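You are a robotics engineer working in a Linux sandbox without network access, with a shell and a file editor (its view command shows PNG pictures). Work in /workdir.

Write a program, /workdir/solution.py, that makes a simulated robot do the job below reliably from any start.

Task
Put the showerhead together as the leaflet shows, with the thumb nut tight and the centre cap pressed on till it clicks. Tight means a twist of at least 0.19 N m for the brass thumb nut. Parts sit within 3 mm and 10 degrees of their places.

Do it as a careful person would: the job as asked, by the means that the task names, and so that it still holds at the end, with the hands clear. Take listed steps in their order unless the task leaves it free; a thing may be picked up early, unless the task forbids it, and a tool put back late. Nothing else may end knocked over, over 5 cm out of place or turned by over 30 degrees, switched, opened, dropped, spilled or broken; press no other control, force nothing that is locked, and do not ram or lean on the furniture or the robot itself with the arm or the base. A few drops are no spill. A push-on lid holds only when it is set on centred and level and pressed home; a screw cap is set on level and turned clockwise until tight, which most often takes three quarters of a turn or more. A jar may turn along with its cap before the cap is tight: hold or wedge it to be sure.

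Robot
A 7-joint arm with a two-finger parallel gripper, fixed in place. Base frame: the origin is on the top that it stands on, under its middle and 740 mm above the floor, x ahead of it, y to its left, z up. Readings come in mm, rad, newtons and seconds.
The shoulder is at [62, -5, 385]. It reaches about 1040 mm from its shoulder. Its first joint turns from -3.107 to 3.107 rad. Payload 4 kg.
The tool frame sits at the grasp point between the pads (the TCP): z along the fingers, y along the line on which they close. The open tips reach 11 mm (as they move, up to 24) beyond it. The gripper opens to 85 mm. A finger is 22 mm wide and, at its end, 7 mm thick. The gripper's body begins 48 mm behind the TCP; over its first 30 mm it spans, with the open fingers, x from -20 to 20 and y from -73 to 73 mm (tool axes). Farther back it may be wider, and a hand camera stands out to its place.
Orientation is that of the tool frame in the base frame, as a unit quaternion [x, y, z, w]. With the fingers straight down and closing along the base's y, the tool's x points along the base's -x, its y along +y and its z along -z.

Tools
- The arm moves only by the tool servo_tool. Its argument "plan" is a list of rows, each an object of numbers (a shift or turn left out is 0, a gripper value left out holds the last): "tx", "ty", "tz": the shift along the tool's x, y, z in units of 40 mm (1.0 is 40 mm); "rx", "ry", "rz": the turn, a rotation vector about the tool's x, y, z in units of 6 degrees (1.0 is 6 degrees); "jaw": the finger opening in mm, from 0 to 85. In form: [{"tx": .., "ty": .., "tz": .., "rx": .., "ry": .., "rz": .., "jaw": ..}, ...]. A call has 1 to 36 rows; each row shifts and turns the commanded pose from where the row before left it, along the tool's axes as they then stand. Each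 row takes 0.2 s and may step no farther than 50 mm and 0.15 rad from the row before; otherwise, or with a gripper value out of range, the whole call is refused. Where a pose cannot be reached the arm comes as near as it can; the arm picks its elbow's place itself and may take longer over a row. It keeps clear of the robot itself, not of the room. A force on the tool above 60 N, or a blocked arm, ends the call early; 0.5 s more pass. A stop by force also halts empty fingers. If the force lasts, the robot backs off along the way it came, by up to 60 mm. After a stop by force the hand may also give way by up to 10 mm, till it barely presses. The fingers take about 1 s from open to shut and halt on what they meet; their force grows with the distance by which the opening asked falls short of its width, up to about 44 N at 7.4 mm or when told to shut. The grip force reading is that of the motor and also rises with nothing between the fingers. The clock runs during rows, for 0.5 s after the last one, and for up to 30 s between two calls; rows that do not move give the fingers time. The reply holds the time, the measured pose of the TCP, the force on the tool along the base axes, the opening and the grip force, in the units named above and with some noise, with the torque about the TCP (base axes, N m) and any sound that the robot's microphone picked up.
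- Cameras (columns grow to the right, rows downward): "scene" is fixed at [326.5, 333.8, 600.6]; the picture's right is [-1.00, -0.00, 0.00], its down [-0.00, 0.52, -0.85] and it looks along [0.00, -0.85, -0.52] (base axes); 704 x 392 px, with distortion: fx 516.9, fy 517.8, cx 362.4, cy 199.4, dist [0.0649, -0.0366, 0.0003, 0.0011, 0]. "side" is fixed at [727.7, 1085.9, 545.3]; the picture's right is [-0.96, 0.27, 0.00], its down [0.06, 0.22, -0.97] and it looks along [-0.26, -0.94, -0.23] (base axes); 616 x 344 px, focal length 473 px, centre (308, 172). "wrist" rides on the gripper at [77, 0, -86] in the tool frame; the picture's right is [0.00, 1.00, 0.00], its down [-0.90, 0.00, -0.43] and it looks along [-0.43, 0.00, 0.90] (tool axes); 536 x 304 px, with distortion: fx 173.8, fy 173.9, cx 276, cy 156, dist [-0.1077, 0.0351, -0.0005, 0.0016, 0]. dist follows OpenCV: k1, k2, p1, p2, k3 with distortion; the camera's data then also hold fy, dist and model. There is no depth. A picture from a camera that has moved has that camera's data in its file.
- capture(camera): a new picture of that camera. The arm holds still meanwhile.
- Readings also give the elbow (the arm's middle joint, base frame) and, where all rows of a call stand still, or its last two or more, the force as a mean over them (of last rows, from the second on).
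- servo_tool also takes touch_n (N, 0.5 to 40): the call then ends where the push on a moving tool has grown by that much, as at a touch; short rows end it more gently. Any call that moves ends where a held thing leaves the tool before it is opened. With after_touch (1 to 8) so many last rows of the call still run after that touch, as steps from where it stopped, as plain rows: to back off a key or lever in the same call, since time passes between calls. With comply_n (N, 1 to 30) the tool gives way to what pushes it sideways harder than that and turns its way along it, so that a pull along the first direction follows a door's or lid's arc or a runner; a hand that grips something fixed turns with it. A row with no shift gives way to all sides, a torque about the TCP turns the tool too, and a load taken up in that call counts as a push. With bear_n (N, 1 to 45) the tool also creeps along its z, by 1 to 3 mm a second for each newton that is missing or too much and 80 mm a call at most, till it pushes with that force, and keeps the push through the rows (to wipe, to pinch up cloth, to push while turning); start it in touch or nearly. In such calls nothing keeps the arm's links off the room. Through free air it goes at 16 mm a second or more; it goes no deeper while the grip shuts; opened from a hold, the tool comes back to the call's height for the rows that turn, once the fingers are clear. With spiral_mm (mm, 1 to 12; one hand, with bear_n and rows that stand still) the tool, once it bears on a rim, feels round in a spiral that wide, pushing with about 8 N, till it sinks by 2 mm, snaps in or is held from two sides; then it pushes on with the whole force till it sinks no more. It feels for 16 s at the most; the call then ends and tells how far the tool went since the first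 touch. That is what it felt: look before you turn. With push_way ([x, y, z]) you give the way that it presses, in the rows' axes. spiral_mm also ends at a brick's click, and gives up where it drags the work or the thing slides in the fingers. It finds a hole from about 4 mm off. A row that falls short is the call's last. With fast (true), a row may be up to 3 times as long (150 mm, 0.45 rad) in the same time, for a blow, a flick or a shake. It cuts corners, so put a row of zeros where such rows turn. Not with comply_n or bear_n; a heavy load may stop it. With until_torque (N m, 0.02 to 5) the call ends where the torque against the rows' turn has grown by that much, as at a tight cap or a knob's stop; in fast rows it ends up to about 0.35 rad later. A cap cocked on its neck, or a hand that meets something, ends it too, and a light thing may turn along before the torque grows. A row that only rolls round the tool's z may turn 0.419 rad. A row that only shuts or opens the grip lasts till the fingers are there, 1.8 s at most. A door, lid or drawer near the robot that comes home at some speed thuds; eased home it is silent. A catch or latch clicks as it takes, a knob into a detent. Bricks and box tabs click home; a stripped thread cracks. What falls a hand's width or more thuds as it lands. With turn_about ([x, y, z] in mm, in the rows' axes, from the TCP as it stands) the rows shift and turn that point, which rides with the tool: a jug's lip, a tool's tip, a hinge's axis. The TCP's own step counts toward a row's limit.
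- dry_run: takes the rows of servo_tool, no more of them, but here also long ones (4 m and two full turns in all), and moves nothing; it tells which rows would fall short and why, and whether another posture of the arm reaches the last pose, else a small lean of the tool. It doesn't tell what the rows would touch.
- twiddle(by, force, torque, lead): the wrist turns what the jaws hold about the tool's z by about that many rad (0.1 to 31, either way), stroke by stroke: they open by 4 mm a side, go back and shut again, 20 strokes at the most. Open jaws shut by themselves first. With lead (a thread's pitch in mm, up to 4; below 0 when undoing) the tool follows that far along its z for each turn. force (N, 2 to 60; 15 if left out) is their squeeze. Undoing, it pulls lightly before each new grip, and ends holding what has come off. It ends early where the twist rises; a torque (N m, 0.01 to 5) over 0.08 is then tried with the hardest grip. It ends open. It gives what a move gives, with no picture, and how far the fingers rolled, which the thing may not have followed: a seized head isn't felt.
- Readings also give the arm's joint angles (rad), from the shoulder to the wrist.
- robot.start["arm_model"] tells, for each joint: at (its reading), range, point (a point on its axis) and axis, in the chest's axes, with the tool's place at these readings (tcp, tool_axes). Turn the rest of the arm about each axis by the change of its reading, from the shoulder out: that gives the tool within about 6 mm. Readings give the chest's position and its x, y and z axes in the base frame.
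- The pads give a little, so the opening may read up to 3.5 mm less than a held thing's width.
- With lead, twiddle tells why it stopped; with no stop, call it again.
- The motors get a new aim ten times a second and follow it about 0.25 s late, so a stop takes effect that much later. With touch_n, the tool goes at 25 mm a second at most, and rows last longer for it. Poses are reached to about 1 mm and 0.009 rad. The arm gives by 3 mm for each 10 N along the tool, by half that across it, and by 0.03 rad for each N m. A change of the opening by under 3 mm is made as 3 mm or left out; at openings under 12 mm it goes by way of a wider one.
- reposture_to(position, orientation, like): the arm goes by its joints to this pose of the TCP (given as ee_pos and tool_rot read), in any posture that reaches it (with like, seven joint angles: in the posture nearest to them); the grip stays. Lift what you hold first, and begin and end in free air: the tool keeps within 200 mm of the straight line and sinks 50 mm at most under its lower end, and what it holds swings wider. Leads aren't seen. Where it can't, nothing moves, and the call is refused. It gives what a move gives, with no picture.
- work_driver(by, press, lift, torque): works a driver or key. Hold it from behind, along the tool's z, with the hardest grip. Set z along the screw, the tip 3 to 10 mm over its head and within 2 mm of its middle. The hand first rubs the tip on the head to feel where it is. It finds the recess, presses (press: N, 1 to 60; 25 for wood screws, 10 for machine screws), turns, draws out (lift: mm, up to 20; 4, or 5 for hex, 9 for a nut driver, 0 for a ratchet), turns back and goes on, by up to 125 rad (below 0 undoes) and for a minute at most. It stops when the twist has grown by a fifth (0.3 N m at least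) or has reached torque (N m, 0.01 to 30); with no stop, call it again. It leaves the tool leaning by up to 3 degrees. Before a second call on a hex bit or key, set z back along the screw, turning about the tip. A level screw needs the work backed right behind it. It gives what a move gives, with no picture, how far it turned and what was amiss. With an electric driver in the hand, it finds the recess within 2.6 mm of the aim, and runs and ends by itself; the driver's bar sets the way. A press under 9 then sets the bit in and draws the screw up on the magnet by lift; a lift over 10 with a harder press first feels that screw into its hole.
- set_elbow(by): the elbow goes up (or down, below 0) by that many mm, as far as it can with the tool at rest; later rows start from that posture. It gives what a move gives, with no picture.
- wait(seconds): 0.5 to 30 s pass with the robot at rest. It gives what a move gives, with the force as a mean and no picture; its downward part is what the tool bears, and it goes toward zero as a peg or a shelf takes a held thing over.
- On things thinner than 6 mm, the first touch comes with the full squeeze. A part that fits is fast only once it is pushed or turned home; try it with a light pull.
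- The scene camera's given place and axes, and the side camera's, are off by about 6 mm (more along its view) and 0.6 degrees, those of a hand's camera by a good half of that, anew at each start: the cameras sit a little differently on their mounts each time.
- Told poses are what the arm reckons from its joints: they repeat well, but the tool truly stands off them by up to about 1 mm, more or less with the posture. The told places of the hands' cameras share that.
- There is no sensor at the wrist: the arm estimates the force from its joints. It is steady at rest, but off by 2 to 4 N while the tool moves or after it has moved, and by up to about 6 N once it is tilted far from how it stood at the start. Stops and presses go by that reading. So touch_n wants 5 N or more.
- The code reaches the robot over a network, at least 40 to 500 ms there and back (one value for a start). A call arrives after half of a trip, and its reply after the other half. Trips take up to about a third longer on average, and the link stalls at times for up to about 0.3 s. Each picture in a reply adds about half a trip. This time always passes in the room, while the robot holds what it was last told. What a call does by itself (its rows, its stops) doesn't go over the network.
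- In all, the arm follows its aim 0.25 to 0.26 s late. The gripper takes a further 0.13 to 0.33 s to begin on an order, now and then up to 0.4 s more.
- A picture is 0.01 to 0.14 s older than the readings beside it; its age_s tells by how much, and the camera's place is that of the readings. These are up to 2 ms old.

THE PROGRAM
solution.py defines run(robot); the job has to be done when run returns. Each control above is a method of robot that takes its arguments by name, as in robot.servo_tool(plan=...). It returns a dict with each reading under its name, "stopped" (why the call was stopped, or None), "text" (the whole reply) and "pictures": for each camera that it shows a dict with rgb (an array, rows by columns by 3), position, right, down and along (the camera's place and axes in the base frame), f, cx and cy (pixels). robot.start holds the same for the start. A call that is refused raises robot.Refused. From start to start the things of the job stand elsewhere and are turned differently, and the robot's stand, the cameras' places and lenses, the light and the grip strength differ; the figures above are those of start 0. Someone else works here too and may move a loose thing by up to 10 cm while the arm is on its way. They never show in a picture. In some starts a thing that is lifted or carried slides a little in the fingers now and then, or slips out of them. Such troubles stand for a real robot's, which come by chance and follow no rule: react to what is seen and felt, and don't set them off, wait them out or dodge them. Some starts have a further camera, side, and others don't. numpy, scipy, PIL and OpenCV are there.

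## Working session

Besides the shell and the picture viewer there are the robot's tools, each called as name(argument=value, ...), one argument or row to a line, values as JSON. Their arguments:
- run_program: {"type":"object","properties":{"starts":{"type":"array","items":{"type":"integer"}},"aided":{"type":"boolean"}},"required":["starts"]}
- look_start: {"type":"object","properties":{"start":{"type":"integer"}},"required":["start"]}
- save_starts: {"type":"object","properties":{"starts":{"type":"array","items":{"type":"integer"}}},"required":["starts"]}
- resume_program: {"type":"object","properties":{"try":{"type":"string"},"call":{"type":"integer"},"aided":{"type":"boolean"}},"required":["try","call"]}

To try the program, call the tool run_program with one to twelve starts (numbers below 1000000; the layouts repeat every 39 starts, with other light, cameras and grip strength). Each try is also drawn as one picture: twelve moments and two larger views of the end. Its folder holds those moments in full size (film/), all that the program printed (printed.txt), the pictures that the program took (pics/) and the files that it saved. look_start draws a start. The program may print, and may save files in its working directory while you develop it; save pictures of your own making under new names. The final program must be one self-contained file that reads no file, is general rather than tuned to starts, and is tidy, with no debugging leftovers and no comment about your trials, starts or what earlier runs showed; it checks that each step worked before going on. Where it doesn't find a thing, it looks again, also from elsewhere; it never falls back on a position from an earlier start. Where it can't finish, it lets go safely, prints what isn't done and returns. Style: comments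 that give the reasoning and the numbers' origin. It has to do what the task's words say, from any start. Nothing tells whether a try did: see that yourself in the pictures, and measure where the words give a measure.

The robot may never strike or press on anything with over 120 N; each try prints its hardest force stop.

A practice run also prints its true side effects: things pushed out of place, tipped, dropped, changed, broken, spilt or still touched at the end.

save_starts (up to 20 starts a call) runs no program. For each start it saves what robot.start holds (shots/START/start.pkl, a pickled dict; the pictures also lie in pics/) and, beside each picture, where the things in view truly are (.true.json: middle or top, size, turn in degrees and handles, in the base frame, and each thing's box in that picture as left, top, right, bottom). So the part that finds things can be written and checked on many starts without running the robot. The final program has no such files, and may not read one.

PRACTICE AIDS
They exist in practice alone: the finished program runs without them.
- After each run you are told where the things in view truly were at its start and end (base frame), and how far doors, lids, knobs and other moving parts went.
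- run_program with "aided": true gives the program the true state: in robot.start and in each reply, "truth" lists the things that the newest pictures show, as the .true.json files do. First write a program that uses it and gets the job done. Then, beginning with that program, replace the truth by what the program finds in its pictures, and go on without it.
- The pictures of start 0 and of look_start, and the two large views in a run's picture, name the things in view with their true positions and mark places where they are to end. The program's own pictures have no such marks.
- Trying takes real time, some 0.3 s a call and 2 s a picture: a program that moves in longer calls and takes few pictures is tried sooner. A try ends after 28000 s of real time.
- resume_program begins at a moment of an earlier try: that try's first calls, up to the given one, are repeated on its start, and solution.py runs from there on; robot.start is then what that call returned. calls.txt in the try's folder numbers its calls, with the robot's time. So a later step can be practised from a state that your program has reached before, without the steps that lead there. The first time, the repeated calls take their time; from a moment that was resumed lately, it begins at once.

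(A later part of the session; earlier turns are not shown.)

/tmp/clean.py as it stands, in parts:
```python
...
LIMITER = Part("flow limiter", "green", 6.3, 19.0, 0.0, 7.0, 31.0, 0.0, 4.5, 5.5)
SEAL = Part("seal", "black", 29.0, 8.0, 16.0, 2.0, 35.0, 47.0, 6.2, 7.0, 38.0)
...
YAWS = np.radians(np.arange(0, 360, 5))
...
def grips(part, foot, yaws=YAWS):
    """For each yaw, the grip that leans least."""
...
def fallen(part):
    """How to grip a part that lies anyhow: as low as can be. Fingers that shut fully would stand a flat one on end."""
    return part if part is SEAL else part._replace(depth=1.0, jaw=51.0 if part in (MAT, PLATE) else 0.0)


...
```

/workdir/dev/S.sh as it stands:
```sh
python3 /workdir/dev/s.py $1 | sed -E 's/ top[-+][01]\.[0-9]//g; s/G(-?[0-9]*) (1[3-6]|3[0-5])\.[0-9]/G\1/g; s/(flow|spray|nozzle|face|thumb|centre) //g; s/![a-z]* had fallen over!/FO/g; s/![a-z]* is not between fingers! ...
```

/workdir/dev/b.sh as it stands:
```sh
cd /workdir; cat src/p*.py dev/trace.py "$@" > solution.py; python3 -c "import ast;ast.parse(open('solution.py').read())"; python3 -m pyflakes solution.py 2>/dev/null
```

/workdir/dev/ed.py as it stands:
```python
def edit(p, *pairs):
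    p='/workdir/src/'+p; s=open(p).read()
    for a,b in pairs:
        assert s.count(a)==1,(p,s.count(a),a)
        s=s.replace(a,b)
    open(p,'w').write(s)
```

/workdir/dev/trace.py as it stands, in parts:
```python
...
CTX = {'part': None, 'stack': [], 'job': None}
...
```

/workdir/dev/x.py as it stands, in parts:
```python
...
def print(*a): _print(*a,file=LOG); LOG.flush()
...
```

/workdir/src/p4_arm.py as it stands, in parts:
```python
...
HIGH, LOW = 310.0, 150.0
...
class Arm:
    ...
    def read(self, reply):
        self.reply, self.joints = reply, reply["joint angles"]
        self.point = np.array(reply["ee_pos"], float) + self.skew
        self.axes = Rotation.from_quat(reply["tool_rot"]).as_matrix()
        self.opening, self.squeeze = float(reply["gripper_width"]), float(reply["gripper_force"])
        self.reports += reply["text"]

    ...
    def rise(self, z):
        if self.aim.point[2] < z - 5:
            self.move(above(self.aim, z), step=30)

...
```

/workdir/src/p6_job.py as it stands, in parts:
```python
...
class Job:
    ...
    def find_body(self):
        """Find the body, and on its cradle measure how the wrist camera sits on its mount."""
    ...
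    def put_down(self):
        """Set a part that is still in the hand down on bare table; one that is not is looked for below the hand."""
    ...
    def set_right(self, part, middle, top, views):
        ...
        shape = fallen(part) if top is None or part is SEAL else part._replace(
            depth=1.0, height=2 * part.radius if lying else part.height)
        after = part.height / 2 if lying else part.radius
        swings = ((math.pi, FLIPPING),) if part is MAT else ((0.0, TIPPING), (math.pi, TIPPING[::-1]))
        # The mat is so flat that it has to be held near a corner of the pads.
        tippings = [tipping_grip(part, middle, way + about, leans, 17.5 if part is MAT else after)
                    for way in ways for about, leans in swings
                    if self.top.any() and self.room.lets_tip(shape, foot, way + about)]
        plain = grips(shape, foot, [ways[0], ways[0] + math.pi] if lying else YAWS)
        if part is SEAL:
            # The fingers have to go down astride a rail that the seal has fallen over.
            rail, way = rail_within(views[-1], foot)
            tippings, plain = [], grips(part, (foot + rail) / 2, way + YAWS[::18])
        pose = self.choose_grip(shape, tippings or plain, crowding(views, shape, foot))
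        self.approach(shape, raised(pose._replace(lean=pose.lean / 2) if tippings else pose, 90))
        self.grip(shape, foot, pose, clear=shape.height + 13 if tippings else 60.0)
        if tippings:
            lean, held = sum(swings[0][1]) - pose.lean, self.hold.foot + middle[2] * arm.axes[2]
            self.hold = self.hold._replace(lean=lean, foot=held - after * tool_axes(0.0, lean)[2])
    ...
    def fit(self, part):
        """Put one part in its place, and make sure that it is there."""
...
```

run_program(
  starts=[224,225,226,227,228,229,230,231,232,233,234,235],
)

```text
start 224: the program ran to its end; ended at 694 s after 359 calls; force stops 0; side effects: none; picture: runs/074_start224/film.png
truly, at the start (base frame, mm): green flow limiter middle [349.0, -396.0, 10.0], turned 15.0 degrees; black seal middle [289.0, -530.0, 20.0], turned 146.0 degrees; orange rotor middle [127.0, -467.0, 5.0], turned 42.0 degrees; white spray chamber middle [-113.0, -337.0, 11.0], turned -89.0 degrees; blue nozzle mat middle [354.0, -573.0, 25.0], turned 166.0 degrees; chrome face plate middle [419.0, -616.0, 22.0], turned 131.0 degrees; brass thumb nut middle [153.0, -252.0, 5.0], turned 80.0 degrees; white centre cap middle [70.0, -294.0, 7.0], turned -52.0 degrees; leaflet middle [33.0, -581.0, 133.0], turned 132.0 degrees; oak peg board middle [354.0, -573.0, 13.0], turned 146.0 degrees
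truly, at the end (base frame, mm): black seal middle [213.0, -353.0, 39.0], turned -124.0 degrees; orange rotor middle [212.0, -353.0, 55.0], turned -38.0 degrees; white spray chamber middle [212.0, -353.0, 53.0], turned 36.0 degrees; blue nozzle mat middle [212.0, -353.0, 68.0], turned -175.0 degrees; chrome face plate middle [212.0, -354.0, 70.0], turned 96.0 degrees; brass thumb nut middle [212.0, -353.0, 77.0], turned 15.0 degrees; white centre cap middle [212.0, -353.0, 90.0], turned 28.0 degrees; leaflet middle [33.0, -581.0, 133.0], turned 132.0 degrees; oak peg board middle [353.0, -573.0, 13.0], turned 146.0 degrees
The showerhead is put together.

start 225: the program ran to its end; ended at 732 s after 360 calls; force stops 0; side effects: none; picture: runs/074_start225/film.png
truly, at the start (base frame, mm): green flow limiter middle [276.0, 625.0, 10.0], turned -56.0 degrees; black seal middle [85.0, 414.0, 20.0], turned 52.0 degrees; orange rotor middle [306.0, 393.0, 5.0], turned 94.0 degrees; white spray chamber middle [371.0, 472.0, 11.0], turned -42.0 degrees; blue nozzle mat middle [36.0, 353.0, 25.0], turned 72.0 degrees; chrome face plate middle [-12.0, 292.0, 22.0], turned 37.0 degrees; brass thumb nut middle [408.0, 720.0, 5.0], turned 132.0 degrees; white centre cap middle [284.0, 760.0, 7.0], turned 120.0 degrees; leaflet middle [-92.0, 611.0, 133.0], turned 62.0 degrees; oak peg board middle [36.0, 353.0, 13.0], turned 52.0 degrees
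truly, at the end (base frame, mm): green flow limiter middle [209.0, 511.0, 41.0], turned -35.0 degrees; black seal middle [211.0, 495.0, 39.0], turned 66.0 degrees; orange rotor middle [212.0, 496.0, 55.0], turned 90.0 degrees; white spray chamber middle [212.0, 495.0, 53.0], turned -25.0 degrees; blue nozzle mat middle [212.0, 495.0, 68.0], turned 5.0 degrees; chrome face plate middle [212.0, 495.0, 70.0], turned 6.0 degrees; brass thumb nut middle [212.0, 495.0, 77.0], turned 99.0 degrees; white centre cap middle [212.0, 495.0, 90.0], turned 120.0 degrees; oak peg board middle [37.0, 353.0, 13.0], turned 52.0 degrees; leaflet middle [-92.0, 611.0, 133.0], turned 62.0 degrees
The showerhead is put together.

start 226: the program ran to its end; ended at 600 s after 328 calls; force stops 0; side effects: none; picture: runs/074_start226/film.png
truly, at the start (base frame, mm): green flow limiter middle [190.0, -365.0, 10.0], turned 101.0 degrees; black seal middle [252.0, -620.0, 20.0], turned 165.0 degrees; orange rotor middle [483.0, -495.0, 5.0], turned -137.0 degrees; white spray chamber middle [14.0, -400.0, 11.0], turned 150.0 degrees; blue nozzle mat middle [327.0, -640.0, 25.0], turned -175.0 degrees; chrome face plate middle [403.0, -659.0, 22.0], turned 150.0 degrees; brass thumb nut middle [435.0, -404.0, 5.0], turned 152.0 degrees; white centre cap middle [270.0, -326.0, 7.0], turned -127.0 degrees
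truly, at the end (base frame, mm): green flow limiter middle [303.0, -462.0, 41.0], turned -48.0 degrees; black seal middle [319.0, -459.0, 39.0], turned -113.0 degrees; orange rotor middle [318.0, -459.0, 55.0], turned -147.0 degrees; white spray chamber middle [318.0, -460.0, 53.0], turned 159.0 degrees; blue nozzle mat middle [318.0, -459.0, 68.0], turned -174.0 degrees; chrome face plate middle [318.0, -460.0, 70.0], turned -175.0 degrees; brass thumb nut middle [318.0, -459.0, 77.0], turned 113.0 degrees; white centre cap middle [318.0, -459.0, 90.0], turned -141.0 degrees; oak peg board middle [327.0, -640.0, 13.0], turned 165.0 degrees; leaflet middle [45.0, -693.0, 133.0], turned 129.0 degrees
The showerhead is put together.

start 227: the program ran to its end; ended at 679 s after 365 calls; force stops 0; side effects: none; picture: runs/074_start227/film.png
truly, at the start (base frame, mm): green flow limiter middle [298.0, -352.0, 10.0], turned 150.0 degrees; black seal middle [254.0, -693.0, 20.0], turned 156.0 degrees; orange rotor middle [380.0, -452.0, 5.0], turned -53.0 degrees; white spray chamber middle [118.0, -427.0, 11.0], turned -146.0 degrees; blue nozzle mat middle [325.0, -725.0, 25.0], turned 176.0 degrees; chrome face plate middle [396.0, -757.0, 22.0], turned 141.0 degrees; brass thumb nut middle [65.0, -334.0, 5.0], turned 51.0 degrees; white centre cap middle [194.0, -449.0, 7.0], turned 91.0 degrees; leaflet middle [43.0, -760.0, 133.0], turned 141.0 degrees; oak peg board middle [325.0, -725.0, 13.0], turned 156.0 degrees
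truly, at the end (base frame, mm): green flow limiter middle [233.0, -533.0, 41.0], turned 33.0 degrees; black seal middle [247.0, -531.0, 39.0], turned -119.0 degrees; orange rotor middle [248.0, -531.0, 55.0], turned -68.0 degrees; white spray chamber middle [248.0, -531.0, 53.0], turned -87.0 degrees; blue nozzle mat middle [248.0, -530.0, 68.0], turned -177.0 degrees; chrome face plate middle [248.0, -530.0, 70.0], turned 93.0 degrees; brass thumb nut middle [248.0, -530.0, 77.0], turned 36.0 degrees; white centre cap middle [248.0, -530.0, 90.0], turned 6.0 degrees; oak peg board middle [325.0, -725.0, 13.0], turned 156.0 degrees; leaflet middle [43.0, -760.0, 133.0], turned 141.0 degrees
The showerhead is put together.

start 228: the program ran to its end; ended at 622 s after 334 calls; force stops 0; side effects: none; picture: runs/074_start228/film.png
truly, at the start (base frame, mm): green flow limiter middle [335.0, -584.0, 10.0], turned -71.0 degrees; black seal middle [224.0, -677.0, 20.0], turned 135.0 degrees; orange rotor middle [364.0, -668.0, 5.0], turned 70.0 degrees; white spray chamber middle [316.0, -505.0, 11.0], turned 45.0 degrees; blue nozzle mat middle [280.0, -732.0, 25.0], turned 155.0 degrees; chrome face plate middle [335.0, -787.0, 22.0], turned 120.0 degrees; brass thumb nut middle [216.0, -353.0, 5.0], turned 35.0 degrees; white centre cap middle [26.0, -433.0, 7.0], turned -127.0 degrees; oak peg board middle [280.0, -732.0, 13.0], turned 135.0 degrees
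truly, at the end (base frame, mm): green flow limiter middle [162.0, -533.0, 41.0], turned 144.0 degrees; black seal middle [177.0, -531.0, 39.0], turned 155.0 degrees; orange rotor middle [177.0, -531.0, 55.0], turned 55.0 degrees; white spray chamber middle [177.0, -531.0, 53.0], turned 29.0 degrees; blue nozzle mat middle [177.0, -530.0, 68.0], turned -173.0 degrees; chrome face plate middle [177.0, -530.0, 70.0], turned 95.0 degrees; brass thumb nut middle [177.0, -530.0, 77.0], turned 4.0 degrees; white centre cap middle [177.0, -530.0, 90.0], turned -92.0 degrees; oak peg board middle [280.0, -732.0, 13.0], turned 135.0 degrees; leaflet middle [0.0, -768.0, 133.0], turned 152.0 degrees
The showerhead is put together.

start 229: the program ran to its end; ended at 72 s after 50 calls; force stops 0; side effects: none; picture: runs/074_start229/film.png
truly, at the start (base frame, mm): green flow limiter middle [522.0, 255.0, 10.0], turned -128.0 degrees; black seal middle [583.0, 115.0, 20.0], turned 153.0 degrees; orange rotor middle [850.0, 85.0, 5.0], turned 95.0 degrees; white spray chamber middle [348.0, 210.0, 11.0], turned 172.0 degrees; blue nozzle mat middle [653.0, 80.0, 25.0], turned 173.0 degrees; chrome face plate middle [723.0, 45.0, 22.0], turned 138.0 degrees; brass thumb nut middle [408.0, 326.0, 5.0], turned -139.0 degrees; white centre cap middle [280.0, 122.0, 7.0], turned 98.0 degrees; leaflet middle [411.0, -176.0, 133.0], turned -170.0 degrees; oak peg board middle [653.0, 80.0, 13.0], turned 153.0 degrees
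truly, at the end (base frame, mm): green flow limiter middle [848.0, 219.0, 7.0], turned 0.0 degrees; black seal middle [583.0, 115.0, 20.0], turned 153.0 degrees; orange rotor middle [850.0, 85.0, 5.0], turned 95.0 degrees; white spray chamber middle [348.0, 210.0, 11.0], turned 172.0 degrees; blue nozzle mat middle [653.0, 80.0, 25.0], turned 173.0 degrees; chrome face plate middle [723.0, 45.0, 22.0], turned 138.0 degrees; brass thumb nut middle [408.0, 326.0, 5.0], turned -139.0 degrees; white centre cap middle [280.0, 122.0, 7.0], turned 98.0 degrees; leaflet middle [411.0, -176.0, 133.0], turned -170.0 degrees; oak peg board middle [653.0, 80.0, 13.0], turned 153.0 degrees
Stopped: the flow limiter is out of reach. Not fitted: flow limiter, seal, rotor, spray chamber, nozzle mat, face plate, thumb nut, centre cap.

start 230: the program ran to its end; ended at 632 s after 356 calls; force stops 0; side effects: none; picture: runs/074_start230/film.png
truly, at the start (base frame, mm): green flow limiter middle [167.0, -416.0, 10.0], turned -63.0 degrees; black seal middle [310.0, -660.0, 20.0], turned 114.0 degrees; orange rotor middle [374.0, -441.0, 5.0], turned 133.0 degrees; white spray chamber middle [-4.0, -455.0, 11.0], turned 25.0 degrees; blue nozzle mat middle [342.0, -731.0, 25.0], turned 134.0 degrees; chrome face plate middle [373.0, -803.0, 22.0], turned 99.0 degrees; brass thumb nut middle [82.0, -429.0, 5.0], turned 81.0 degrees; white centre cap middle [27.0, -388.0, 7.0], turned -155.0 degrees; leaflet middle [6.0, -781.0, 133.0], turned 155.0 degrees
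truly, at the end (base frame, mm): green flow limiter middle [162.0, -533.0, 41.0], turned 176.0 degrees; black seal middle [177.0, -530.0, 39.0], turned -126.0 degrees; orange rotor middle [177.0, -531.0, 55.0], turned 161.0 degrees; white spray chamber middle [177.0, -530.0, 53.0], turned 60.0 degrees; blue nozzle mat middle [177.0, -530.0, 68.0], turned 96.0 degrees; chrome face plate middle [177.0, -530.0, 70.0], turned 96.0 degrees; brass thumb nut middle [177.0, -530.0, 77.0], turned 102.0 degrees; white centre cap middle [177.0, -530.0, 90.0], turned -140.0 degrees; leaflet middle [6.0, -781.0, 133.0], turned 155.0 degrees; oak peg board middle [341.0, -731.0, 13.0], turned 114.0 degrees
The showerhead is put together.

start 231: the program ran to its end; ended at 678 s after 325 calls; force stops 0; side effects: none; picture: runs/074_start231/film.png
truly, at the start (base frame, mm): green flow limiter middle [391.0, -764.0, 10.0], turned 65.0 degrees; black seal middle [228.0, -614.0, 20.0], turned 132.0 degrees; orange rotor middle [132.0, -356.0, 5.0], turned 149.0 degrees; white spray chamber middle [298.0, -438.0, 11.0], turned 99.0 degrees; blue nozzle mat middle [280.0, -672.0, 25.0], turned 152.0 degrees; chrome face plate middle [333.0, -729.0, 22.0], turned 117.0 degrees; brass thumb nut middle [199.0, -368.0, 5.0], turned 42.0 degrees; white centre cap middle [-137.0, -469.0, 7.0], turned -168.0 degrees
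truly, at the end (base frame, mm): black seal middle [178.0, -460.0, 39.0], turned 157.0 degrees; orange rotor middle [177.0, -460.0, 55.0], turned 104.0 degrees; white spray chamber middle [177.0, -459.0, 53.0], turned 59.0 degrees; blue nozzle mat middle [177.0, -460.0, 68.0], turned 96.0 degrees; chrome face plate middle [177.0, -460.0, 70.0], turned 97.0 degrees; brass thumb nut middle [177.0, -460.0, 77.0], turned -19.0 degrees; white centre cap middle [177.0, -460.0, 90.0], turned -128.0 degrees; oak peg board middle [280.0, -672.0, 13.0], turned 132.0 degrees; leaflet middle [67.0, -731.0, 133.0], turned 144.0 degrees
The showerhead is put together.

start 232: the program ran to its end; ended at 779 s after 387 calls; force stops 0; side effects: none; picture: runs/074_start232/film.png
truly, at the start (base frame, mm): green flow limiter middle [265.0, -293.0, 10.0], turned -121.0 degrees; black seal middle [440.0, -82.0, 20.0], turned 11.0 degrees; orange rotor middle [785.0, -182.0, 5.0], turned -16.0 degrees; white spray chamber middle [497.0, -281.0, 11.0], turned -167.0 degrees; blue nozzle mat middle [363.0, -96.0, 25.0], turned 31.0 degrees; chrome face plate middle [286.0, -111.0, 22.0], turned -4.0 degrees; brass thumb nut middle [707.0, -94.0, 5.0], turned -180.0 degrees; white centre cap middle [723.0, 28.0, 7.0], turned 66.0 degrees; leaflet middle [383.0, 145.0, 133.0], turned -16.0 degrees; oak peg board middle [363.0, -96.0, 13.0], turned 11.0 degrees
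truly, at the end (base frame, mm): green flow limiter middle [559.0, -138.0, 41.0], turned -14.0 degrees; black seal middle [550.0, -150.0, 39.0], turned 60.0 degrees; orange rotor middle [550.0, -151.0, 55.0], turned -87.0 degrees; white spray chamber middle [550.0, -150.0, 53.0], turned -148.0 degrees; blue nozzle mat middle [550.0, -150.0, 68.0], turned 48.0 degrees; chrome face plate middle [550.0, -150.0, 70.0], turned -42.0 degrees; brass thumb nut middle [550.0, -150.0, 77.0], turned 102.0 degrees; white centre cap middle [550.0, -150.0, 90.0], turned 53.0 degrees; oak peg board middle [363.0, -96.0, 13.0], turned 11.0 degrees; leaflet middle [383.0, 145.0, 133.0], turned -16.0 degrees
The showerhead is put together.

start 233: the program ran to its end; ended at 631 s after 334 calls; force stops 0; side effects: none; picture: runs/074_start233/film.png
truly, at the start (base frame, mm): green flow limiter middle [210.0, -352.0, 10.0], turned -70.0 degrees; black seal middle [211.0, -696.0, 20.0], turned 123.0 degrees; orange rotor middle [408.0, -369.0, 5.0], turned -42.0 degrees; white spray chamber middle [139.0, -380.0, 11.0], turned 66.0 degrees; blue nozzle mat middle [253.0, -762.0, 25.0], turned 143.0 degrees; chrome face plate middle [295.0, -827.0, 22.0], turned 108.0 degrees; brass thumb nut middle [70.0, -319.0, 5.0], turned 154.0 degrees; white centre cap middle [-55.0, -484.0, 7.0], turned -160.0 degrees
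truly, at the end (base frame, mm): green flow limiter middle [196.0, -498.0, 41.0], turned 145.0 degrees; black seal middle [212.0, -495.0, 39.0], turned -123.0 degrees; orange rotor middle [212.0, -495.0, 55.0], turned -81.0 degrees; white spray chamber middle [213.0, -495.0, 53.0], turned 20.0 degrees; blue nozzle mat middle [212.0, -495.0, 68.0], turned -176.0 degrees; chrome face plate middle [212.0, -495.0, 70.0], turned 97.0 degrees; brass thumb nut middle [212.0, -495.0, 77.0], turned 127.0 degrees; white centre cap middle [212.0, -495.0, 90.0], turned -165.0 degrees; oak peg board middle [253.0, -762.0, 13.0], turned 123.0 degrees; leaflet middle [-64.0, -709.0, 133.0], turned 135.0 degrees
The showerhead is put together.

start 234: the program ran to its end; ended at 710 s after 323 calls; force stops 0; side effects: none; picture: runs/074_start234/film.png
truly, at the start (base frame, mm): green flow limiter middle [392.0, -426.0, 10.0], turned 19.0 degrees; black seal middle [332.0, -507.0, 20.0], turned 113.0 degrees; orange rotor middle [294.0, -393.0, 5.0], turned -46.0 degrees; white spray chamber middle [74.0, -309.0, 11.0], turned 171.0 degrees; blue nozzle mat middle [362.0, -579.0, 25.0], turned 133.0 degrees; chrome face plate middle [392.0, -650.0, 22.0], turned 98.0 degrees; brass thumb nut middle [200.0, -216.0, 5.0], turned -126.0 degrees; white centre cap middle [202.0, -302.0, 7.0], turned -97.0 degrees
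truly, at the end (base frame, mm): green flow limiter middle [197.0, -427.0, 41.0], turned -97.0 degrees; black seal middle [212.0, -424.0, 39.0], turned 149.0 degrees; orange rotor middle [213.0, -425.0, 55.0], turned -100.0 degrees; white spray chamber middle [212.0, -424.0, 53.0], turned -144.0 degrees; blue nozzle mat middle [212.0, -424.0, 68.0], turned 97.0 degrees; chrome face plate middle [213.0, -424.0, 70.0], turned 98.0 degrees; brass thumb nut middle [212.0, -424.0, 77.0], turned -171.0 degrees; white centre cap middle [212.0, -424.0, 90.0], turned -121.0 degrees; oak peg board middle [362.0, -579.0, 13.0], turned 113.0 degrees; leaflet middle [-7.0, -686.0, 133.0], turned 119.0 degrees
The showerhead is put together.

start 235: the program ran to its end; ended at 620 s after 333 calls; force stops 0; side effects: none; picture: runs/074_start235/film.png
truly, at the start (base frame, mm): green flow limiter middle [414.0, -684.0, 10.0], turned -140.0 degrees; black seal middle [422.0, -532.0, 20.0], turned 137.0 degrees; orange rotor middle [502.0, -389.0, 5.0], turned -79.0 degrees; white spray chamber middle [32.0, -421.0, 11.0], turned 83.0 degrees; blue nozzle mat middle [479.0, -584.0, 25.0], turned 157.0 degrees; chrome face plate middle [537.0, -637.0, 22.0], turned 122.0 degrees; brass thumb nut middle [350.0, -285.0, 5.0], turned 107.0 degrees; white centre cap middle [174.0, -365.0, 7.0], turned -16.0 degrees; leaflet middle [170.0, -740.0, 133.0], turned 119.0 degrees
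truly, at the end (base frame, mm): black seal middle [353.0, -424.0, 39.0], turned 152.0 degrees; orange rotor middle [354.0, -425.0, 55.0], turned -94.0 degrees; white spray chamber middle [353.0, -424.0, 53.0], turned 122.0 degrees; blue nozzle mat middle [354.0, -424.0, 68.0], turned -171.0 degrees; chrome face plate middle [354.0, -424.0, 70.0], turned 98.0 degrees; brass thumb nut middle [354.0, -424.0, 77.0], turned 61.0 degrees; white centre cap middle [354.0, -424.0, 90.0], turned 45.0 degrees; oak peg board middle [479.0, -585.0, 13.0], turned 138.0 degrees; leaflet middle [170.0, -740.0, 133.0], turned 119.0 degrees
The showerhead is put together.
```

```bash
cd /workdir && sh dev/S.sh 074 420 | sed -E 's/ \| /|/g; s/The showerhead is put together.//' | paste - - | cut -c1-400; awk '/> fit flow/,0' runs/074_start229/log.txt | grep -v "< spot\|shot\|hover\|begin_part\|placing_yaw" | sed -E 's/ Tz [-0-9.]+//; s/ J3.* e[0-9]+//' | cut -c1-190
```

```text
== 074_start224 	   limi: G 32.9|seal: G 37.2|roto: G 49.8|cham: G 52.5 43.4|mat: G 64.7|plat: G 69.2|nut: G-4 79.4 screwT|cap: G 84.0 <snap> 82.9
== 074_start225 	   limi: G 32.9|seal: G 37.4|roto: G 49.9|cham: G MOVED G 43.0|mat: G 64.6|plat: G 68.1|nut: G16 79.2 screwT|cap: G16 84.4 <snap> 82.8
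== 074_start226 	   limi: G 32.6|seal: G 36.9|roto: G 70.2 50.0|cham: G 43.1|mat: G 64.0|plat: G8 68.6|nut: G 79.4 screwT|cap: G <snap> 82.7 82.6
== 074_start227 	   limi: G 32.5|seal: G4 38.3|roto: G 50.0|cham: G 43.0|mat: G12 69.1 63.7|plat: G24 69.5|nut: G 79.3 screwT|cap: REPOS G 84.1 <snap> 80.0
== 074_start228 	   limi: G 33.1|seal: G 38.4|roto: G4 49.4|cham: G 42.8|mat: G12 64.1|plat: G24 68.1|nut: G 79.3 screwT|cap: G 84.2 <snap> 79.8
== 074_start229 Stopped: the limiter is out of reach. Not fitted: limiter, seal, rotor, chamber, mat, plate, nut, cap.	   limi: G <thud> LEFT#30 ! tool)! c.. !limiter is out of reach! !limiter is out of reach!
== 074_start230 	   limi: G 33.2|seal: G 36.4|roto: G <thud> LEFT#83 ! tool)! G 49.9|cham: G 52.0 43.0|mat: G12 64.1|plat: G28 68.9|nut: G 79.5 screwT|cap: G 84.0 <snap> 82.8
== 074_start231 	   limi: G24 30.7|seal: G 37.5|roto: G 50.2|cham: G 43.0|mat: G 68.9 64.1|plat: G12 67.6|nut: G 79.3 screwT|cap: G <snap> 82.7 82.7
== 074_start232 	   #1 t12 repos0 [509.15  -7.72 360.4 ] F [-0.6  0. ] Tz 0.14 w 85.3 g J3 -0.03 J7 -0.00 e776
   limi: G 32.6|seal: G 36.7|roto: G8 <thud> LEFT#83 ! tool)! G LEFT#97 G <thud> LEFT#113 G 49.9|cham: G 43.1|mat: G 63.9|plat: G-8 68.5|nut: G 79.5 screwT|cap: G <snap> 83.1 80.1	== 074_start233 
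   limi: G 33.4|seal: G 36.6|roto: G MOVED G 70.2 50.2|cham: G 43.0|mat: G12 64.5|plat: G28 69.4|nut: G 79.5 screwT|cap: G <snap> 83.2 80.2	== 074_start234 
   limi: c.. G 32.7|seal: G 38.9|roto: G 49.2|cham: G 43.3|mat: G 64.5|plat: G4 69.3|nut: G-4 79.5 screwT|cap: G <snap> 82.8 82.8	== 074_start235 
   limi: G12 39.4 30.9|seal: G 37.4|roto: G 49.8|cham: G 52.4 42.9|mat: G4 87.5 69.4 64.5|plat: G16 67.7|nut: G 79.2 screwT|cap: G <snap> 82.9 82.9	
> fit flow limiter 
 #15 t28 servo7 [471.67 100.76 310.7 ] F [ 0.9  0.  -0.8] w 85.2 g 0.0   
 #16 t31 servo13 [377.57 122.16 310.6 ] F [0.2 0.2 1.2] w 85.2 g 0.0   
 > put_down 
 > fetch flow limiter 
  > locate flow limiter 
   #18 t34 servo6 [540.28 264.35 308.9 ] F [ 0.1  0.3 -1.1] w 85.2 g 0.0   
   > close_in flow limiter [520.  253.5  13.3] 
    #20 t36 servo5 [452.47 216.1  149.7 ] F [-0.5  0.4  0. ] w 85.2 g 0.0   
   < close_in [view,0.92,[521.5 253.5  13.3]]
   < fit_part Fit([521.06 254.04   0.  ],0.98,0.22)
  < locate [[521.06 254.04   9.5 ],[0. 0. 1.],[view,view]]
  < choose_grip P([524.54 254.35  31.64],5,0)
  #22 t38 servo4 [524.35 254.49 150.1 ] F [-0.9 -0.2 -0.4] w 25.7 g 0.0   
  #23 t39 servo2 [524.55 254.89  76.5 ] F [-0.3 -0.6  0.9] w 25.7 g 0.1   
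  < fit_part Fit([521.68 253.72  -0.  ],0.92,0.16)
  > grip flow limiter [521.06 254.04   0.  ] P([524.54 254.35  31.64],5,0) 
   #25 t40 servo1 [524.21 253.96  61.8 ] F [0.2 0.  0.6] w 25.7 g 0.0   
   #26 t42 servo7 [524.21 253.86  31.7 ] F [ 0.5 -0.2  0. ] w 25.7 g 0.1 {'touch_n': 8.0}  
   #27 t44 servo3 [524.21 253.86  31.7 ] F [ 0.6 -0.3  0.1] w 12.7 g 44.6   
   #28 t45 servo3 [524.11 253.86  47.2 ] F [ 0.8  0.1 -0.5] w 12.7 g 43.5 {'touch_n': 25.0}  foot 15.5
 > bring 
  #29 t46 servo3 [524.01 254.16 130.1 ] F [ 0.4  0.6 -0.4] w 12.7 g 43.3   
  #30 t49 servo18 [471.21 179.76 130.1 ] F [ 0.2  1.9 -0.5] w 0.0 g 35.8  ['heard: thud', 'stopped in row 12: the held thing left the tool; c=m'] 
 !  bring Miss('the arm was stopped (stopped in row 12: the held thing left the tool; the commanded pose is now the measured one)')
 > put_down 
  > release 
   #31 t51 servo3 [471.31 179.66 130.2 ] F [ 0.2  1.7 -0.6] w 22.8 g 0.1   
   #32 t52 servo3 [470.91 179.86 144.8 ] F [0. 0. 0.] w 22.8 g 0.1   
 > seems_home flow limiter view 
  > newcomer flow limiter view 
   #33 t54 servo6 [470.71 179.76 310.5 ] F [ 0.  -0.4 -0.5] w 22.8 g 0.1   
   #34 t57 servo13 [377.71 121.56 310.2 ] F [0.  0.8 0.5] w 85.2 g 0.0   
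 < seems_home False
 > clear_body flow limiter view 
  > newcomer flow limiter view 
   #36 t58 servo1 [377.93 122.18 309.9 ] F [0.3 0.4 0.4] w 85.2 g 0.0   
 < clear_body True
 > fetch flow limiter 
  > locate flow limiter 
   #38 t60 servo4 [497.82 191.96 309.2 ] F [ 0.4 -0.8  0.3] w 85.2 g 0.1   
   #40 t62 servo3 [539.81 265.65 309.9 ] F [0.4 0.5 0. ] w 85.2 g 0.0   
   #44 t65 servo7 [774.12 201.15 310.3 ] F [ 0.6 -0.5 -0.7] w 85.2 g 0.0   
   > close_in flow limiter [846.  217.   13.3] 
    #46 t67 servo5 [784.03 200.15 149.9 ] F [-0.2 -0.2 -0.1] w 85.2 g 0.2   
   < close_in [view,0.98,[846.  217.   13.3]]
   < fit_part Fit([846.69 213.25   0.  ],0.35,0.32)
  < locate [[846.56 217.58   6.3 ],[ 0. -1.  0.],[view,view]]
  > set_right flow limiter [846.56 217.58   6.3 ] [ 0. -1.  0.] [view,view] 
   !  choose_grip Trouble('the flow limiter is out of reach')
  !  set_right Trouble('the flow limiter is out of reach')
 !  fetch Trouble('the flow limiter is out of reach')
!  fit Trouble('the flow limiter is out of reach')
> put_down 
#48 t69 servo6 [759.44 193.26 309.9 ] F [ 0.6 -0.3 -0.9] w 85.2 g 0.0   
#49 t72 servo11 [377.64 121.46 150.5 ] F [ 1.6  0.7 -1.1] w 85.2 g 0.0   
END [449.27 149.02   0.  ] 4.105250446247568 [ 4.06 -2.06  7.77 -0.01  0.01 -0.  ] [ 76.87   0.   -85.74] [-0.77 -0.72  0.  ]
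```

```bash
cd /workdir && cat dev/x_from.py; echo ------; cat dev/x_tip.py | head -40; echo -----; cat dev/x_drop2.py | head -60
```

```text
# ---------------- practice: go on from a given part
def _run(robot):
    job = Job(robot); job.find_body()
    for part in PARTS[FIRST:LAST]:
        try: job.fit(part); print('fitted', part.name)
        except Trouble as e: print('TROUBLE', e)
    job.put_down()
FIRST, LAST = 4, 5
------


def _run(robot):
    job = Job(robot); job.find_body()
    for part in (CHAMBER, NUT, MAT, PLATE):
        CTX['part'] = part
        try:
            if part.rest:
                job.fetch(part, []); job.put_down()
            job.astray.add(part); tips = 0
            for k in range(5):
                middle, top, views = job.locate(part)
                log('STATE', part.name, middle, top, [x for x in SHOTS[-1]['truth'] or [] if part.name in x['name']])
                if tips == 2: break
                if top is not None and top[2] > 0.5: top = -UP
                job.tops.setdefault(part, top); old = job.tops.get(part)
                try:
                    job.set_right(part, middle, top, views, [])
                    tips += job.hold is None
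                except Miss as e: log('MISS', e)
                job.put_down()
        except Trouble as e:
            log('TROUBLE', e); job.put_down()
-----


# ---------------- practice: let parts fall on purpose on their way
import random
_bring = Job.bring
DROPS = {}
def bring(self):
    part, arm = self.hold.part, self.arm
    rng = random.Random(hash((round(self.origin[0]), PARTS.index(part), DROPS.get(part, 0), SEED)))
    if DROPS.get(part, 0) >= NDROP.get(part, 0): return _bring(self)
    DROPS[part] = DROPS.get(part, 0) + 1
    pose = carrying(self.hold, at_height(self.seat_of(part), POST_TOP + 10), self.placing_yaw())
    arm.rise(pose.point[2])
    share = max(0.0, rng.uniform(-0.4, 0.8))
    goal = arm.aim._replace(point=arm.aim.point + share * (pose.point - arm.aim.point))
    leaned = goal._replace(lean=goal.lean + rad(rng.uniform(-TILT, TILT)))
    self.travel(leaned if reachable(leaned) else goal, pose.point[2], step=30)
    arm.set_jaw(24 if part is SEAL else 2 * part.radius + 6)
    log('DROP', part.name, arm.point)
    arm.reports += 'left the tool'
    raise Miss('dropped on purpose')
Job.bring = bring
_fit = Job.fit
def fit(self, part):
    if PARTS.index(part) > PARTS.index(LAST): raise Trouble('enough')
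    _fit(self, part)
Job.fit = fit
SEED, NDROP, LAST, TILT = 1, {SEAL: 1, MAT: 1, PLATE: 1, NUT: 2}, NUT, 15
```

```bash
cd /workdir && python3 - <<'EOF'
exec(open('dev/ed.py').read())
edit('p6_job.py',("""        plain = grips(shape, foot, [ways[0], ways[0] + math.pi] if lying else YAWS)
        if part is SEAL:
""","""        plain = list(grips(shape, foot, [ways[0], ways[0] + math.pi] if lying else YAWS))
        if not tippings + plain:
            # Far out, the hand has to lean outwards. The fingers then take the part's ends, or turn it as they close.
            shape = fallen(part)._replace(radius=max(part.radius, part.height / 2))
            plain = grips(shape, foot)
        if part is SEAL:
"""))
EOF
sh dev/b.sh; awk 'length>120' src/*.py
```

```text
(no output)
```

run_program(
  starts=[229],
)

```text
start 229: the program ran to its end; ended at 589 s after 322 calls; force stops 0; side effects: none; picture: runs/075_start229/film.png
truly, at the start (base frame, mm): green flow limiter middle [522.0, 255.0, 10.0], turned -128.0 degrees; black seal middle [583.0, 115.0, 20.0], turned 153.0 degrees; orange rotor middle [850.0, 85.0, 5.0], turned 95.0 degrees; white spray chamber middle [348.0, 210.0, 11.0], turned 172.0 degrees; blue nozzle mat middle [653.0, 80.0, 25.0], turned 173.0 degrees; chrome face plate middle [723.0, 45.0, 22.0], turned 138.0 degrees; brass thumb nut middle [408.0, 326.0, 5.0], turned -139.0 degrees; white centre cap middle [280.0, 122.0, 7.0], turned 98.0 degrees; leaflet middle [411.0, -176.0, 133.0], turned -170.0 degrees; oak peg board middle [653.0, 80.0, 13.0], turned 153.0 degrees
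truly, at the end (base frame, mm): black seal middle [450.0, 150.0, 39.0], turned 173.0 degrees; orange rotor middle [450.0, 150.0, 55.0], turned 123.0 degrees; white spray chamber middle [450.0, 150.0, 53.0], turned 144.0 degrees; blue nozzle mat middle [450.0, 150.0, 68.0], turned 145.0 degrees; chrome face plate middle [450.0, 150.0, 70.0], turned 142.0 degrees; brass thumb nut middle [450.0, 150.0, 77.0], turned 168.0 degrees; white centre cap middle [450.0, 150.0, 90.0], turned 88.0 degrees; leaflet middle [411.0, -176.0, 133.0], turned -170.0 degrees; oak peg board middle [653.0, 80.0, 13.0], turned 153.0 degrees
The showerhead is put together.
```

```bash
cd /workdir && cat dev/x_seal.py | head -30
```

```text
# ---------------- practice: seal lies off centre
def _run(robot):
    robot.start['pictures'] = {c: robot.r.capture(camera=c)['pictures'][c] for c in ('scene', 'wrist')}
    job = Job(robot); CTX['job'] = job; job.arm.rise(LOW); job.find_body()
    CTX['part'] = SEAL
    def tr():
        job.survey(job.origin, (-20, 3))
    tr()
    job.centre_seal(); tr()
    print(job.feel_top(SEAL, 18))
    print(job.feel_top(SEAL, 10))
    job.put_down()
```

```bash
cd /workdir && cat > dev/x_res.py <<'EOF'


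# ---------------- practice: resume with a part astray
def _run(robot):
    robot.start['pictures'] = {c: robot.r.capture(camera=c)['pictures'][c] for c in ('scene', 'wrist')}
    job = Job(robot); CTX['job'] = job; job.arm.rise(LOW); job.find_body()
    begin = job.begin_part
    def b(): begin(); job.astray = True
    job.begin_part = b
    try: job.fit(PART); print('fitted')
    except Trouble as e: print('TROUBLE', e)
    job.put_down()
PART = LIMITER
EOF
sh dev/b.sh dev/x_res.py
```

```text
(no output)
```

resume_program(
  try="runs/074_start229",
  call=34,
)

```text
start 229: the program ran to its end; ended at 241 s after 109 calls; force stops 0; side effects: none; picture: runs/076_start229/film.png
truly, at the start (base frame, mm): green flow limiter middle [522.0, 255.0, 10.0], turned -128.0 degrees; black seal middle [583.0, 115.0, 20.0], turned 153.0 degrees; orange rotor middle [850.0, 85.0, 5.0], turned 95.0 degrees; white spray chamber middle [348.0, 210.0, 11.0], turned 172.0 degrees; blue nozzle mat middle [653.0, 80.0, 25.0], turned 173.0 degrees; chrome face plate middle [723.0, 45.0, 22.0], turned 138.0 degrees; brass thumb nut middle [408.0, 326.0, 5.0], turned -139.0 degrees; white centre cap middle [280.0, 122.0, 7.0], turned 98.0 degrees; leaflet middle [411.0, -176.0, 133.0], turned -170.0 degrees; oak peg board middle [653.0, 80.0, 13.0], turned 153.0 degrees
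truly, at the end (base frame, mm): green flow limiter middle [441.0, 137.0, 41.0], turned -140.0 degrees; black seal middle [583.0, 115.0, 20.0], turned 153.0 degrees; orange rotor middle [850.0, 85.0, 5.0], turned 95.0 degrees; white spray chamber middle [348.0, 210.0, 11.0], turned 172.0 degrees; blue nozzle mat middle [653.0, 80.0, 25.0], turned 173.0 degrees; chrome face plate middle [723.0, 45.0, 22.0], turned 138.0 degrees; brass thumb nut middle [408.0, 326.0, 5.0], turned -139.0 degrees; white centre cap middle [280.0, 122.0, 7.0], turned 98.0 degrees; leaflet middle [411.0, -176.0, 133.0], turned -170.0 degrees; oak peg board middle [653.0, 80.0, 13.0], turned 153.0 degrees
fitted
```

```bash
cd /workdir && d=$(ls -d runs/*_start229 | tail -1); awk '/> fit flow/,0' $d/log.txt | grep -v "< spot\|shot\|hover\|begin_part\|placing_yaw\|fit_part" | sed -E 's/ Tz [-0-9.]+//; s/ J3.* e[0-9]+//; s/ F \[[^]]*\]//' | grep -v "servo.* w 85" | cut -c1-150 | head -90
```

```text
> fit flow limiter 
 > put_down 
 > clear_body flow limiter view 
  > newcomer flow limiter view 
 < clear_body True
 > fetch flow limiter 
  > locate flow limiter 
   > close_in flow limiter [846.  217.   13.3] 
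   < close_in [view,0.99,[846.  217.   13.3]]
  < locate [[846.35 217.83   6.3 ],[ 0.02 -1.    0.  ],[view,view]]
  > set_right flow limiter [846.35 217.83   6.3 ] [ 0.02 -1.    0.  ] [view,view] 
   < choose_grip P([843.41 217.04  27.59],15,20)
   #24 t91 servo2 [843.51 216.   149.7 ] w 31.9 g 0.0   
   #25 t91 servo1 [844.51 216.8  120.4 ] w 31.9 g 0.1   
   #26 t92 servo2 [843.01 217.   117.4 ] w 31.9 g 0.1   
   #27 t93 servo1 [843.81 216.5  117.5 ] w 31.9 g 0.1   
   > grip flow limiter [846.35 217.83   0.  ] P([843.41 217.04  27.59],15,20) {'clear': 60.0}
    #28 t94 servo2 [843.81 217.4   88.  ] w 31.9 g 0.2   
    #29 t97 servo13 [842.91 216.4   28.1 ] w 31.9 g 0.0 {'touch_n': 8.0}  
    #30 t99 servo3 [843.01 216.5   28.5 ] w 20.9 g 43.9   
    #31 t100 servo3 [843.31 216.5   43.8 ] w 20.9 g 44.1 {'touch_n': 25.0}  foot 15.3
 !  fetch Miss('the flow limiter had fallen over')
 > put_down 
  > set_down [620. 260.   0.] -0.79 140.00 
   #32 t102 servo4 [842.71 217.2  139.4 ] w 20.9 g 43.7   
   #33 t105 servo10 [617.31 262.9  140.6 ] w 20.9 g 43.9   
   #34 t112 servo35 [617.91 261.8   28.6 ] w 20.9 g 43.7 {'touch_n': 6.0} ["stopped in row 30: touch; the commanded pose now lies on the row's line, a
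   > release 
    #35 t113 servo3 [617.91 261.7   28.5 ] w 31.2 g 0.0   
    #36 t114 servo3 [617.71 262.2   43.7 ] w 31.2 g 0.1   
    #37 t116 servo3 [617.61 262.6  130.7 ] w 31.2 g 0.1   
  #38 t116 servo1 [618.01 262.3  149.6 ] w 31.2 g 0.1   
 > clear_body flow limiter view 
  > newcomer flow limiter view 
   #39 t118 servo6 [617.91 262.7  309.7 ] w 31.2 g 0.0   
 < clear_body True
 > fetch flow limiter 
  > locate flow limiter 
   > close_in flow limiter [621.43 258.61  13.3 ] 
   < close_in [view,0.98,[621.43 258.61  13.3 ]]
  < locate [[620.39 258.61   6.3 ],[0.86 0.51 0.  ],[view,view]]
  > set_right flow limiter [620.39 258.61   6.3 ] [-0.86 -0.51 -0.  ] [view,view] 
   < choose_grip P([620.39 258.61  25.64],30,0)
   #46 t127 servo2 [620.01 257.73 149.7 ] w 25.2 g 0.1   
   #47 t128 servo1 [621.11 258.63 115.6 ] w 25.2 g 0.1   
   > grip flow limiter [620.39 258.61   0.  ] P([620.39 258.61  25.64],30,0) {'clear': 60.0}
    #48 t129 servo2 [620.31 258.53  86.  ] w 25.2 g 0.0   
    #49 t132 servo13 [620.31 258.33  25.9 ] w 25.2 g 0.1 {'touch_n': 8.0}  
    #50 t134 servo3 [620.01 258.23  25.6 ] w 12.5 g 43.9   
    #51 t135 servo3 [620.01 258.13  41.3 ] w 12.5 g 44.0 {'touch_n': 25.0}  foot 15.7
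 !  fetch Miss('the flow limiter had fallen over')
 > put_down 
  > set_down [230. 380.   0.] 2.90 140.00 
   #52 t137 servo4 [619.91 259.43 140.8 ] w 12.5 g 43.4   
   #53 t141 servo19 [231.31 381.13 139.2 ] w 12.5 g 43.8   
   #54 t148 servo35 [231.51 381.03  24.8 ] w 12.5 g 43.7 {'touch_n': 6.0} ["stopped in row 30: touch; the commanded pose now lies on the row's line, a
   > release 
    #55 t149 servo3 [231.51 381.03  24.7 ] w 23.3 g 0.0   
    #56 t150 servo3 [231.71 381.13  39.6 ] w 23.3 g 0.0   
    #57 t152 servo4 [231.21 381.23 130.4 ] w 23.3 g 0.1   
  #58 t153 servo1 [231.11 381.13 149.3 ] w 23.3 g 0.2   
 > clear_body flow limiter view 
  > newcomer flow limiter view 
   #59 t155 servo6 [231.11 381.63 309.9 ] w 23.3 g 0.0   
   #60 t159 servo20 [376.11 121.43 310.3 ] w 84.7 g 0.1   
 < clear_body True
 > fetch flow limiter 
  > locate flow limiter 
   #62 t162 servo8 [244.38 408.33 309.9 ] w 84.7 g 0.1   
   > close_in flow limiter [230.52 383.6   13.3 ] 
    #64 t165 servo5 [199.98 314.04 150.  ] w 84.7 g 0.1   
   < close_in [view,0.99,[230.52 380.6   13.3 ]]
  < locate [[229.96 381.09   6.3 ],[ 0.98 -0.22  0.  ],[view,view]]
  > set_right flow limiter [229.96 381.09   6.3 ] [ 0.98 -0.22  0.  ] [view,view] 
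   < choose_grip P([244.74 377.79  26.99],-13,-38)
   #66 t169 servo11 [243.76 377.63 149.3 ] w 25.9 g 0.0   
   #67 t170 servo1 [245.26 377.83 116.6 ] w 25.9 g 0.0   
   > grip flow limiter [229.96 381.09   0.  ] P([244.74 377.79  26.99],-13,-38) {'clear': 25.6}
    #68 t171 servo5 [244.76 377.73  52.5 ] w 25.9 g 0.0   
    #69 t173 servo6 [244.96 377.23  26.7 ] w 25.9 g 0.0 {'touch_n': 8.0}  
    #70 t175 servo3 [244.86 377.13  26.7 ] w 12.5 g 43.5   
    #71 t176 servo3 [243.76 377.53  41.8 ] w 12.5 g 43.3 {'touch_n': 25.0}  foot 15.1
   > set_down [229.96 381.09   0.  ] -0.22 0.00 
    #72 t181 servo13 [209.36 385.63  49.9 ] w 12.5 g 43.8   
    #73 t184 servo13 [210.16 385.53  25.  ] w 12.5 g 43.8 {'touch_n': 6.0} ["stopped in row 9: touch; the commanded pose now lies on the row's line, a
    > release 
     #74 t185 servo3 [210.26 385.53  25.  ] w 22.3 g 0.0   
     #75 t186 servo3 [209.96 385.33  40.  ] w 22.3 g 0.0   
     #76 t188 servo3 [210.36 386.53 130.1 ] w 22.3 g 0.0   
   #77 t191 servo7 [209.56 385.93 129.1 ] w 22.3 g 0.2   
```

```bash
cd /workdir; ls; ls runs | tail -20; wc -l src/*.py; cat dev/b.sh
```

```text
dev
pics
runs
shots
solution.py
src
src_c4
start0
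071_start220
071_start221
071_start222
071_start223
072_start146
073_start146
074_start224
074_start225
074_start226
074_start227
074_start228
074_start229
074_start230
074_start231
074_start232
074_start233
074_start234
074_start235
075_start229
076_start229
  112 src/p1_view.py
  176 src/p2_find.py
  107 src/p3_fit.py
  198 src/p3b_models.py
  218 src/p4_arm.py
  194 src/p5_plan.py
  555 src/p6_job.py
 1560 total
cd /workdir; cat src/p*.py dev/trace.py "$@" > solution.py; python3 -c "import ast;ast.parse(open('solution.py').read())"; python3 -m pyflakes solution.py 2>/dev/null
```

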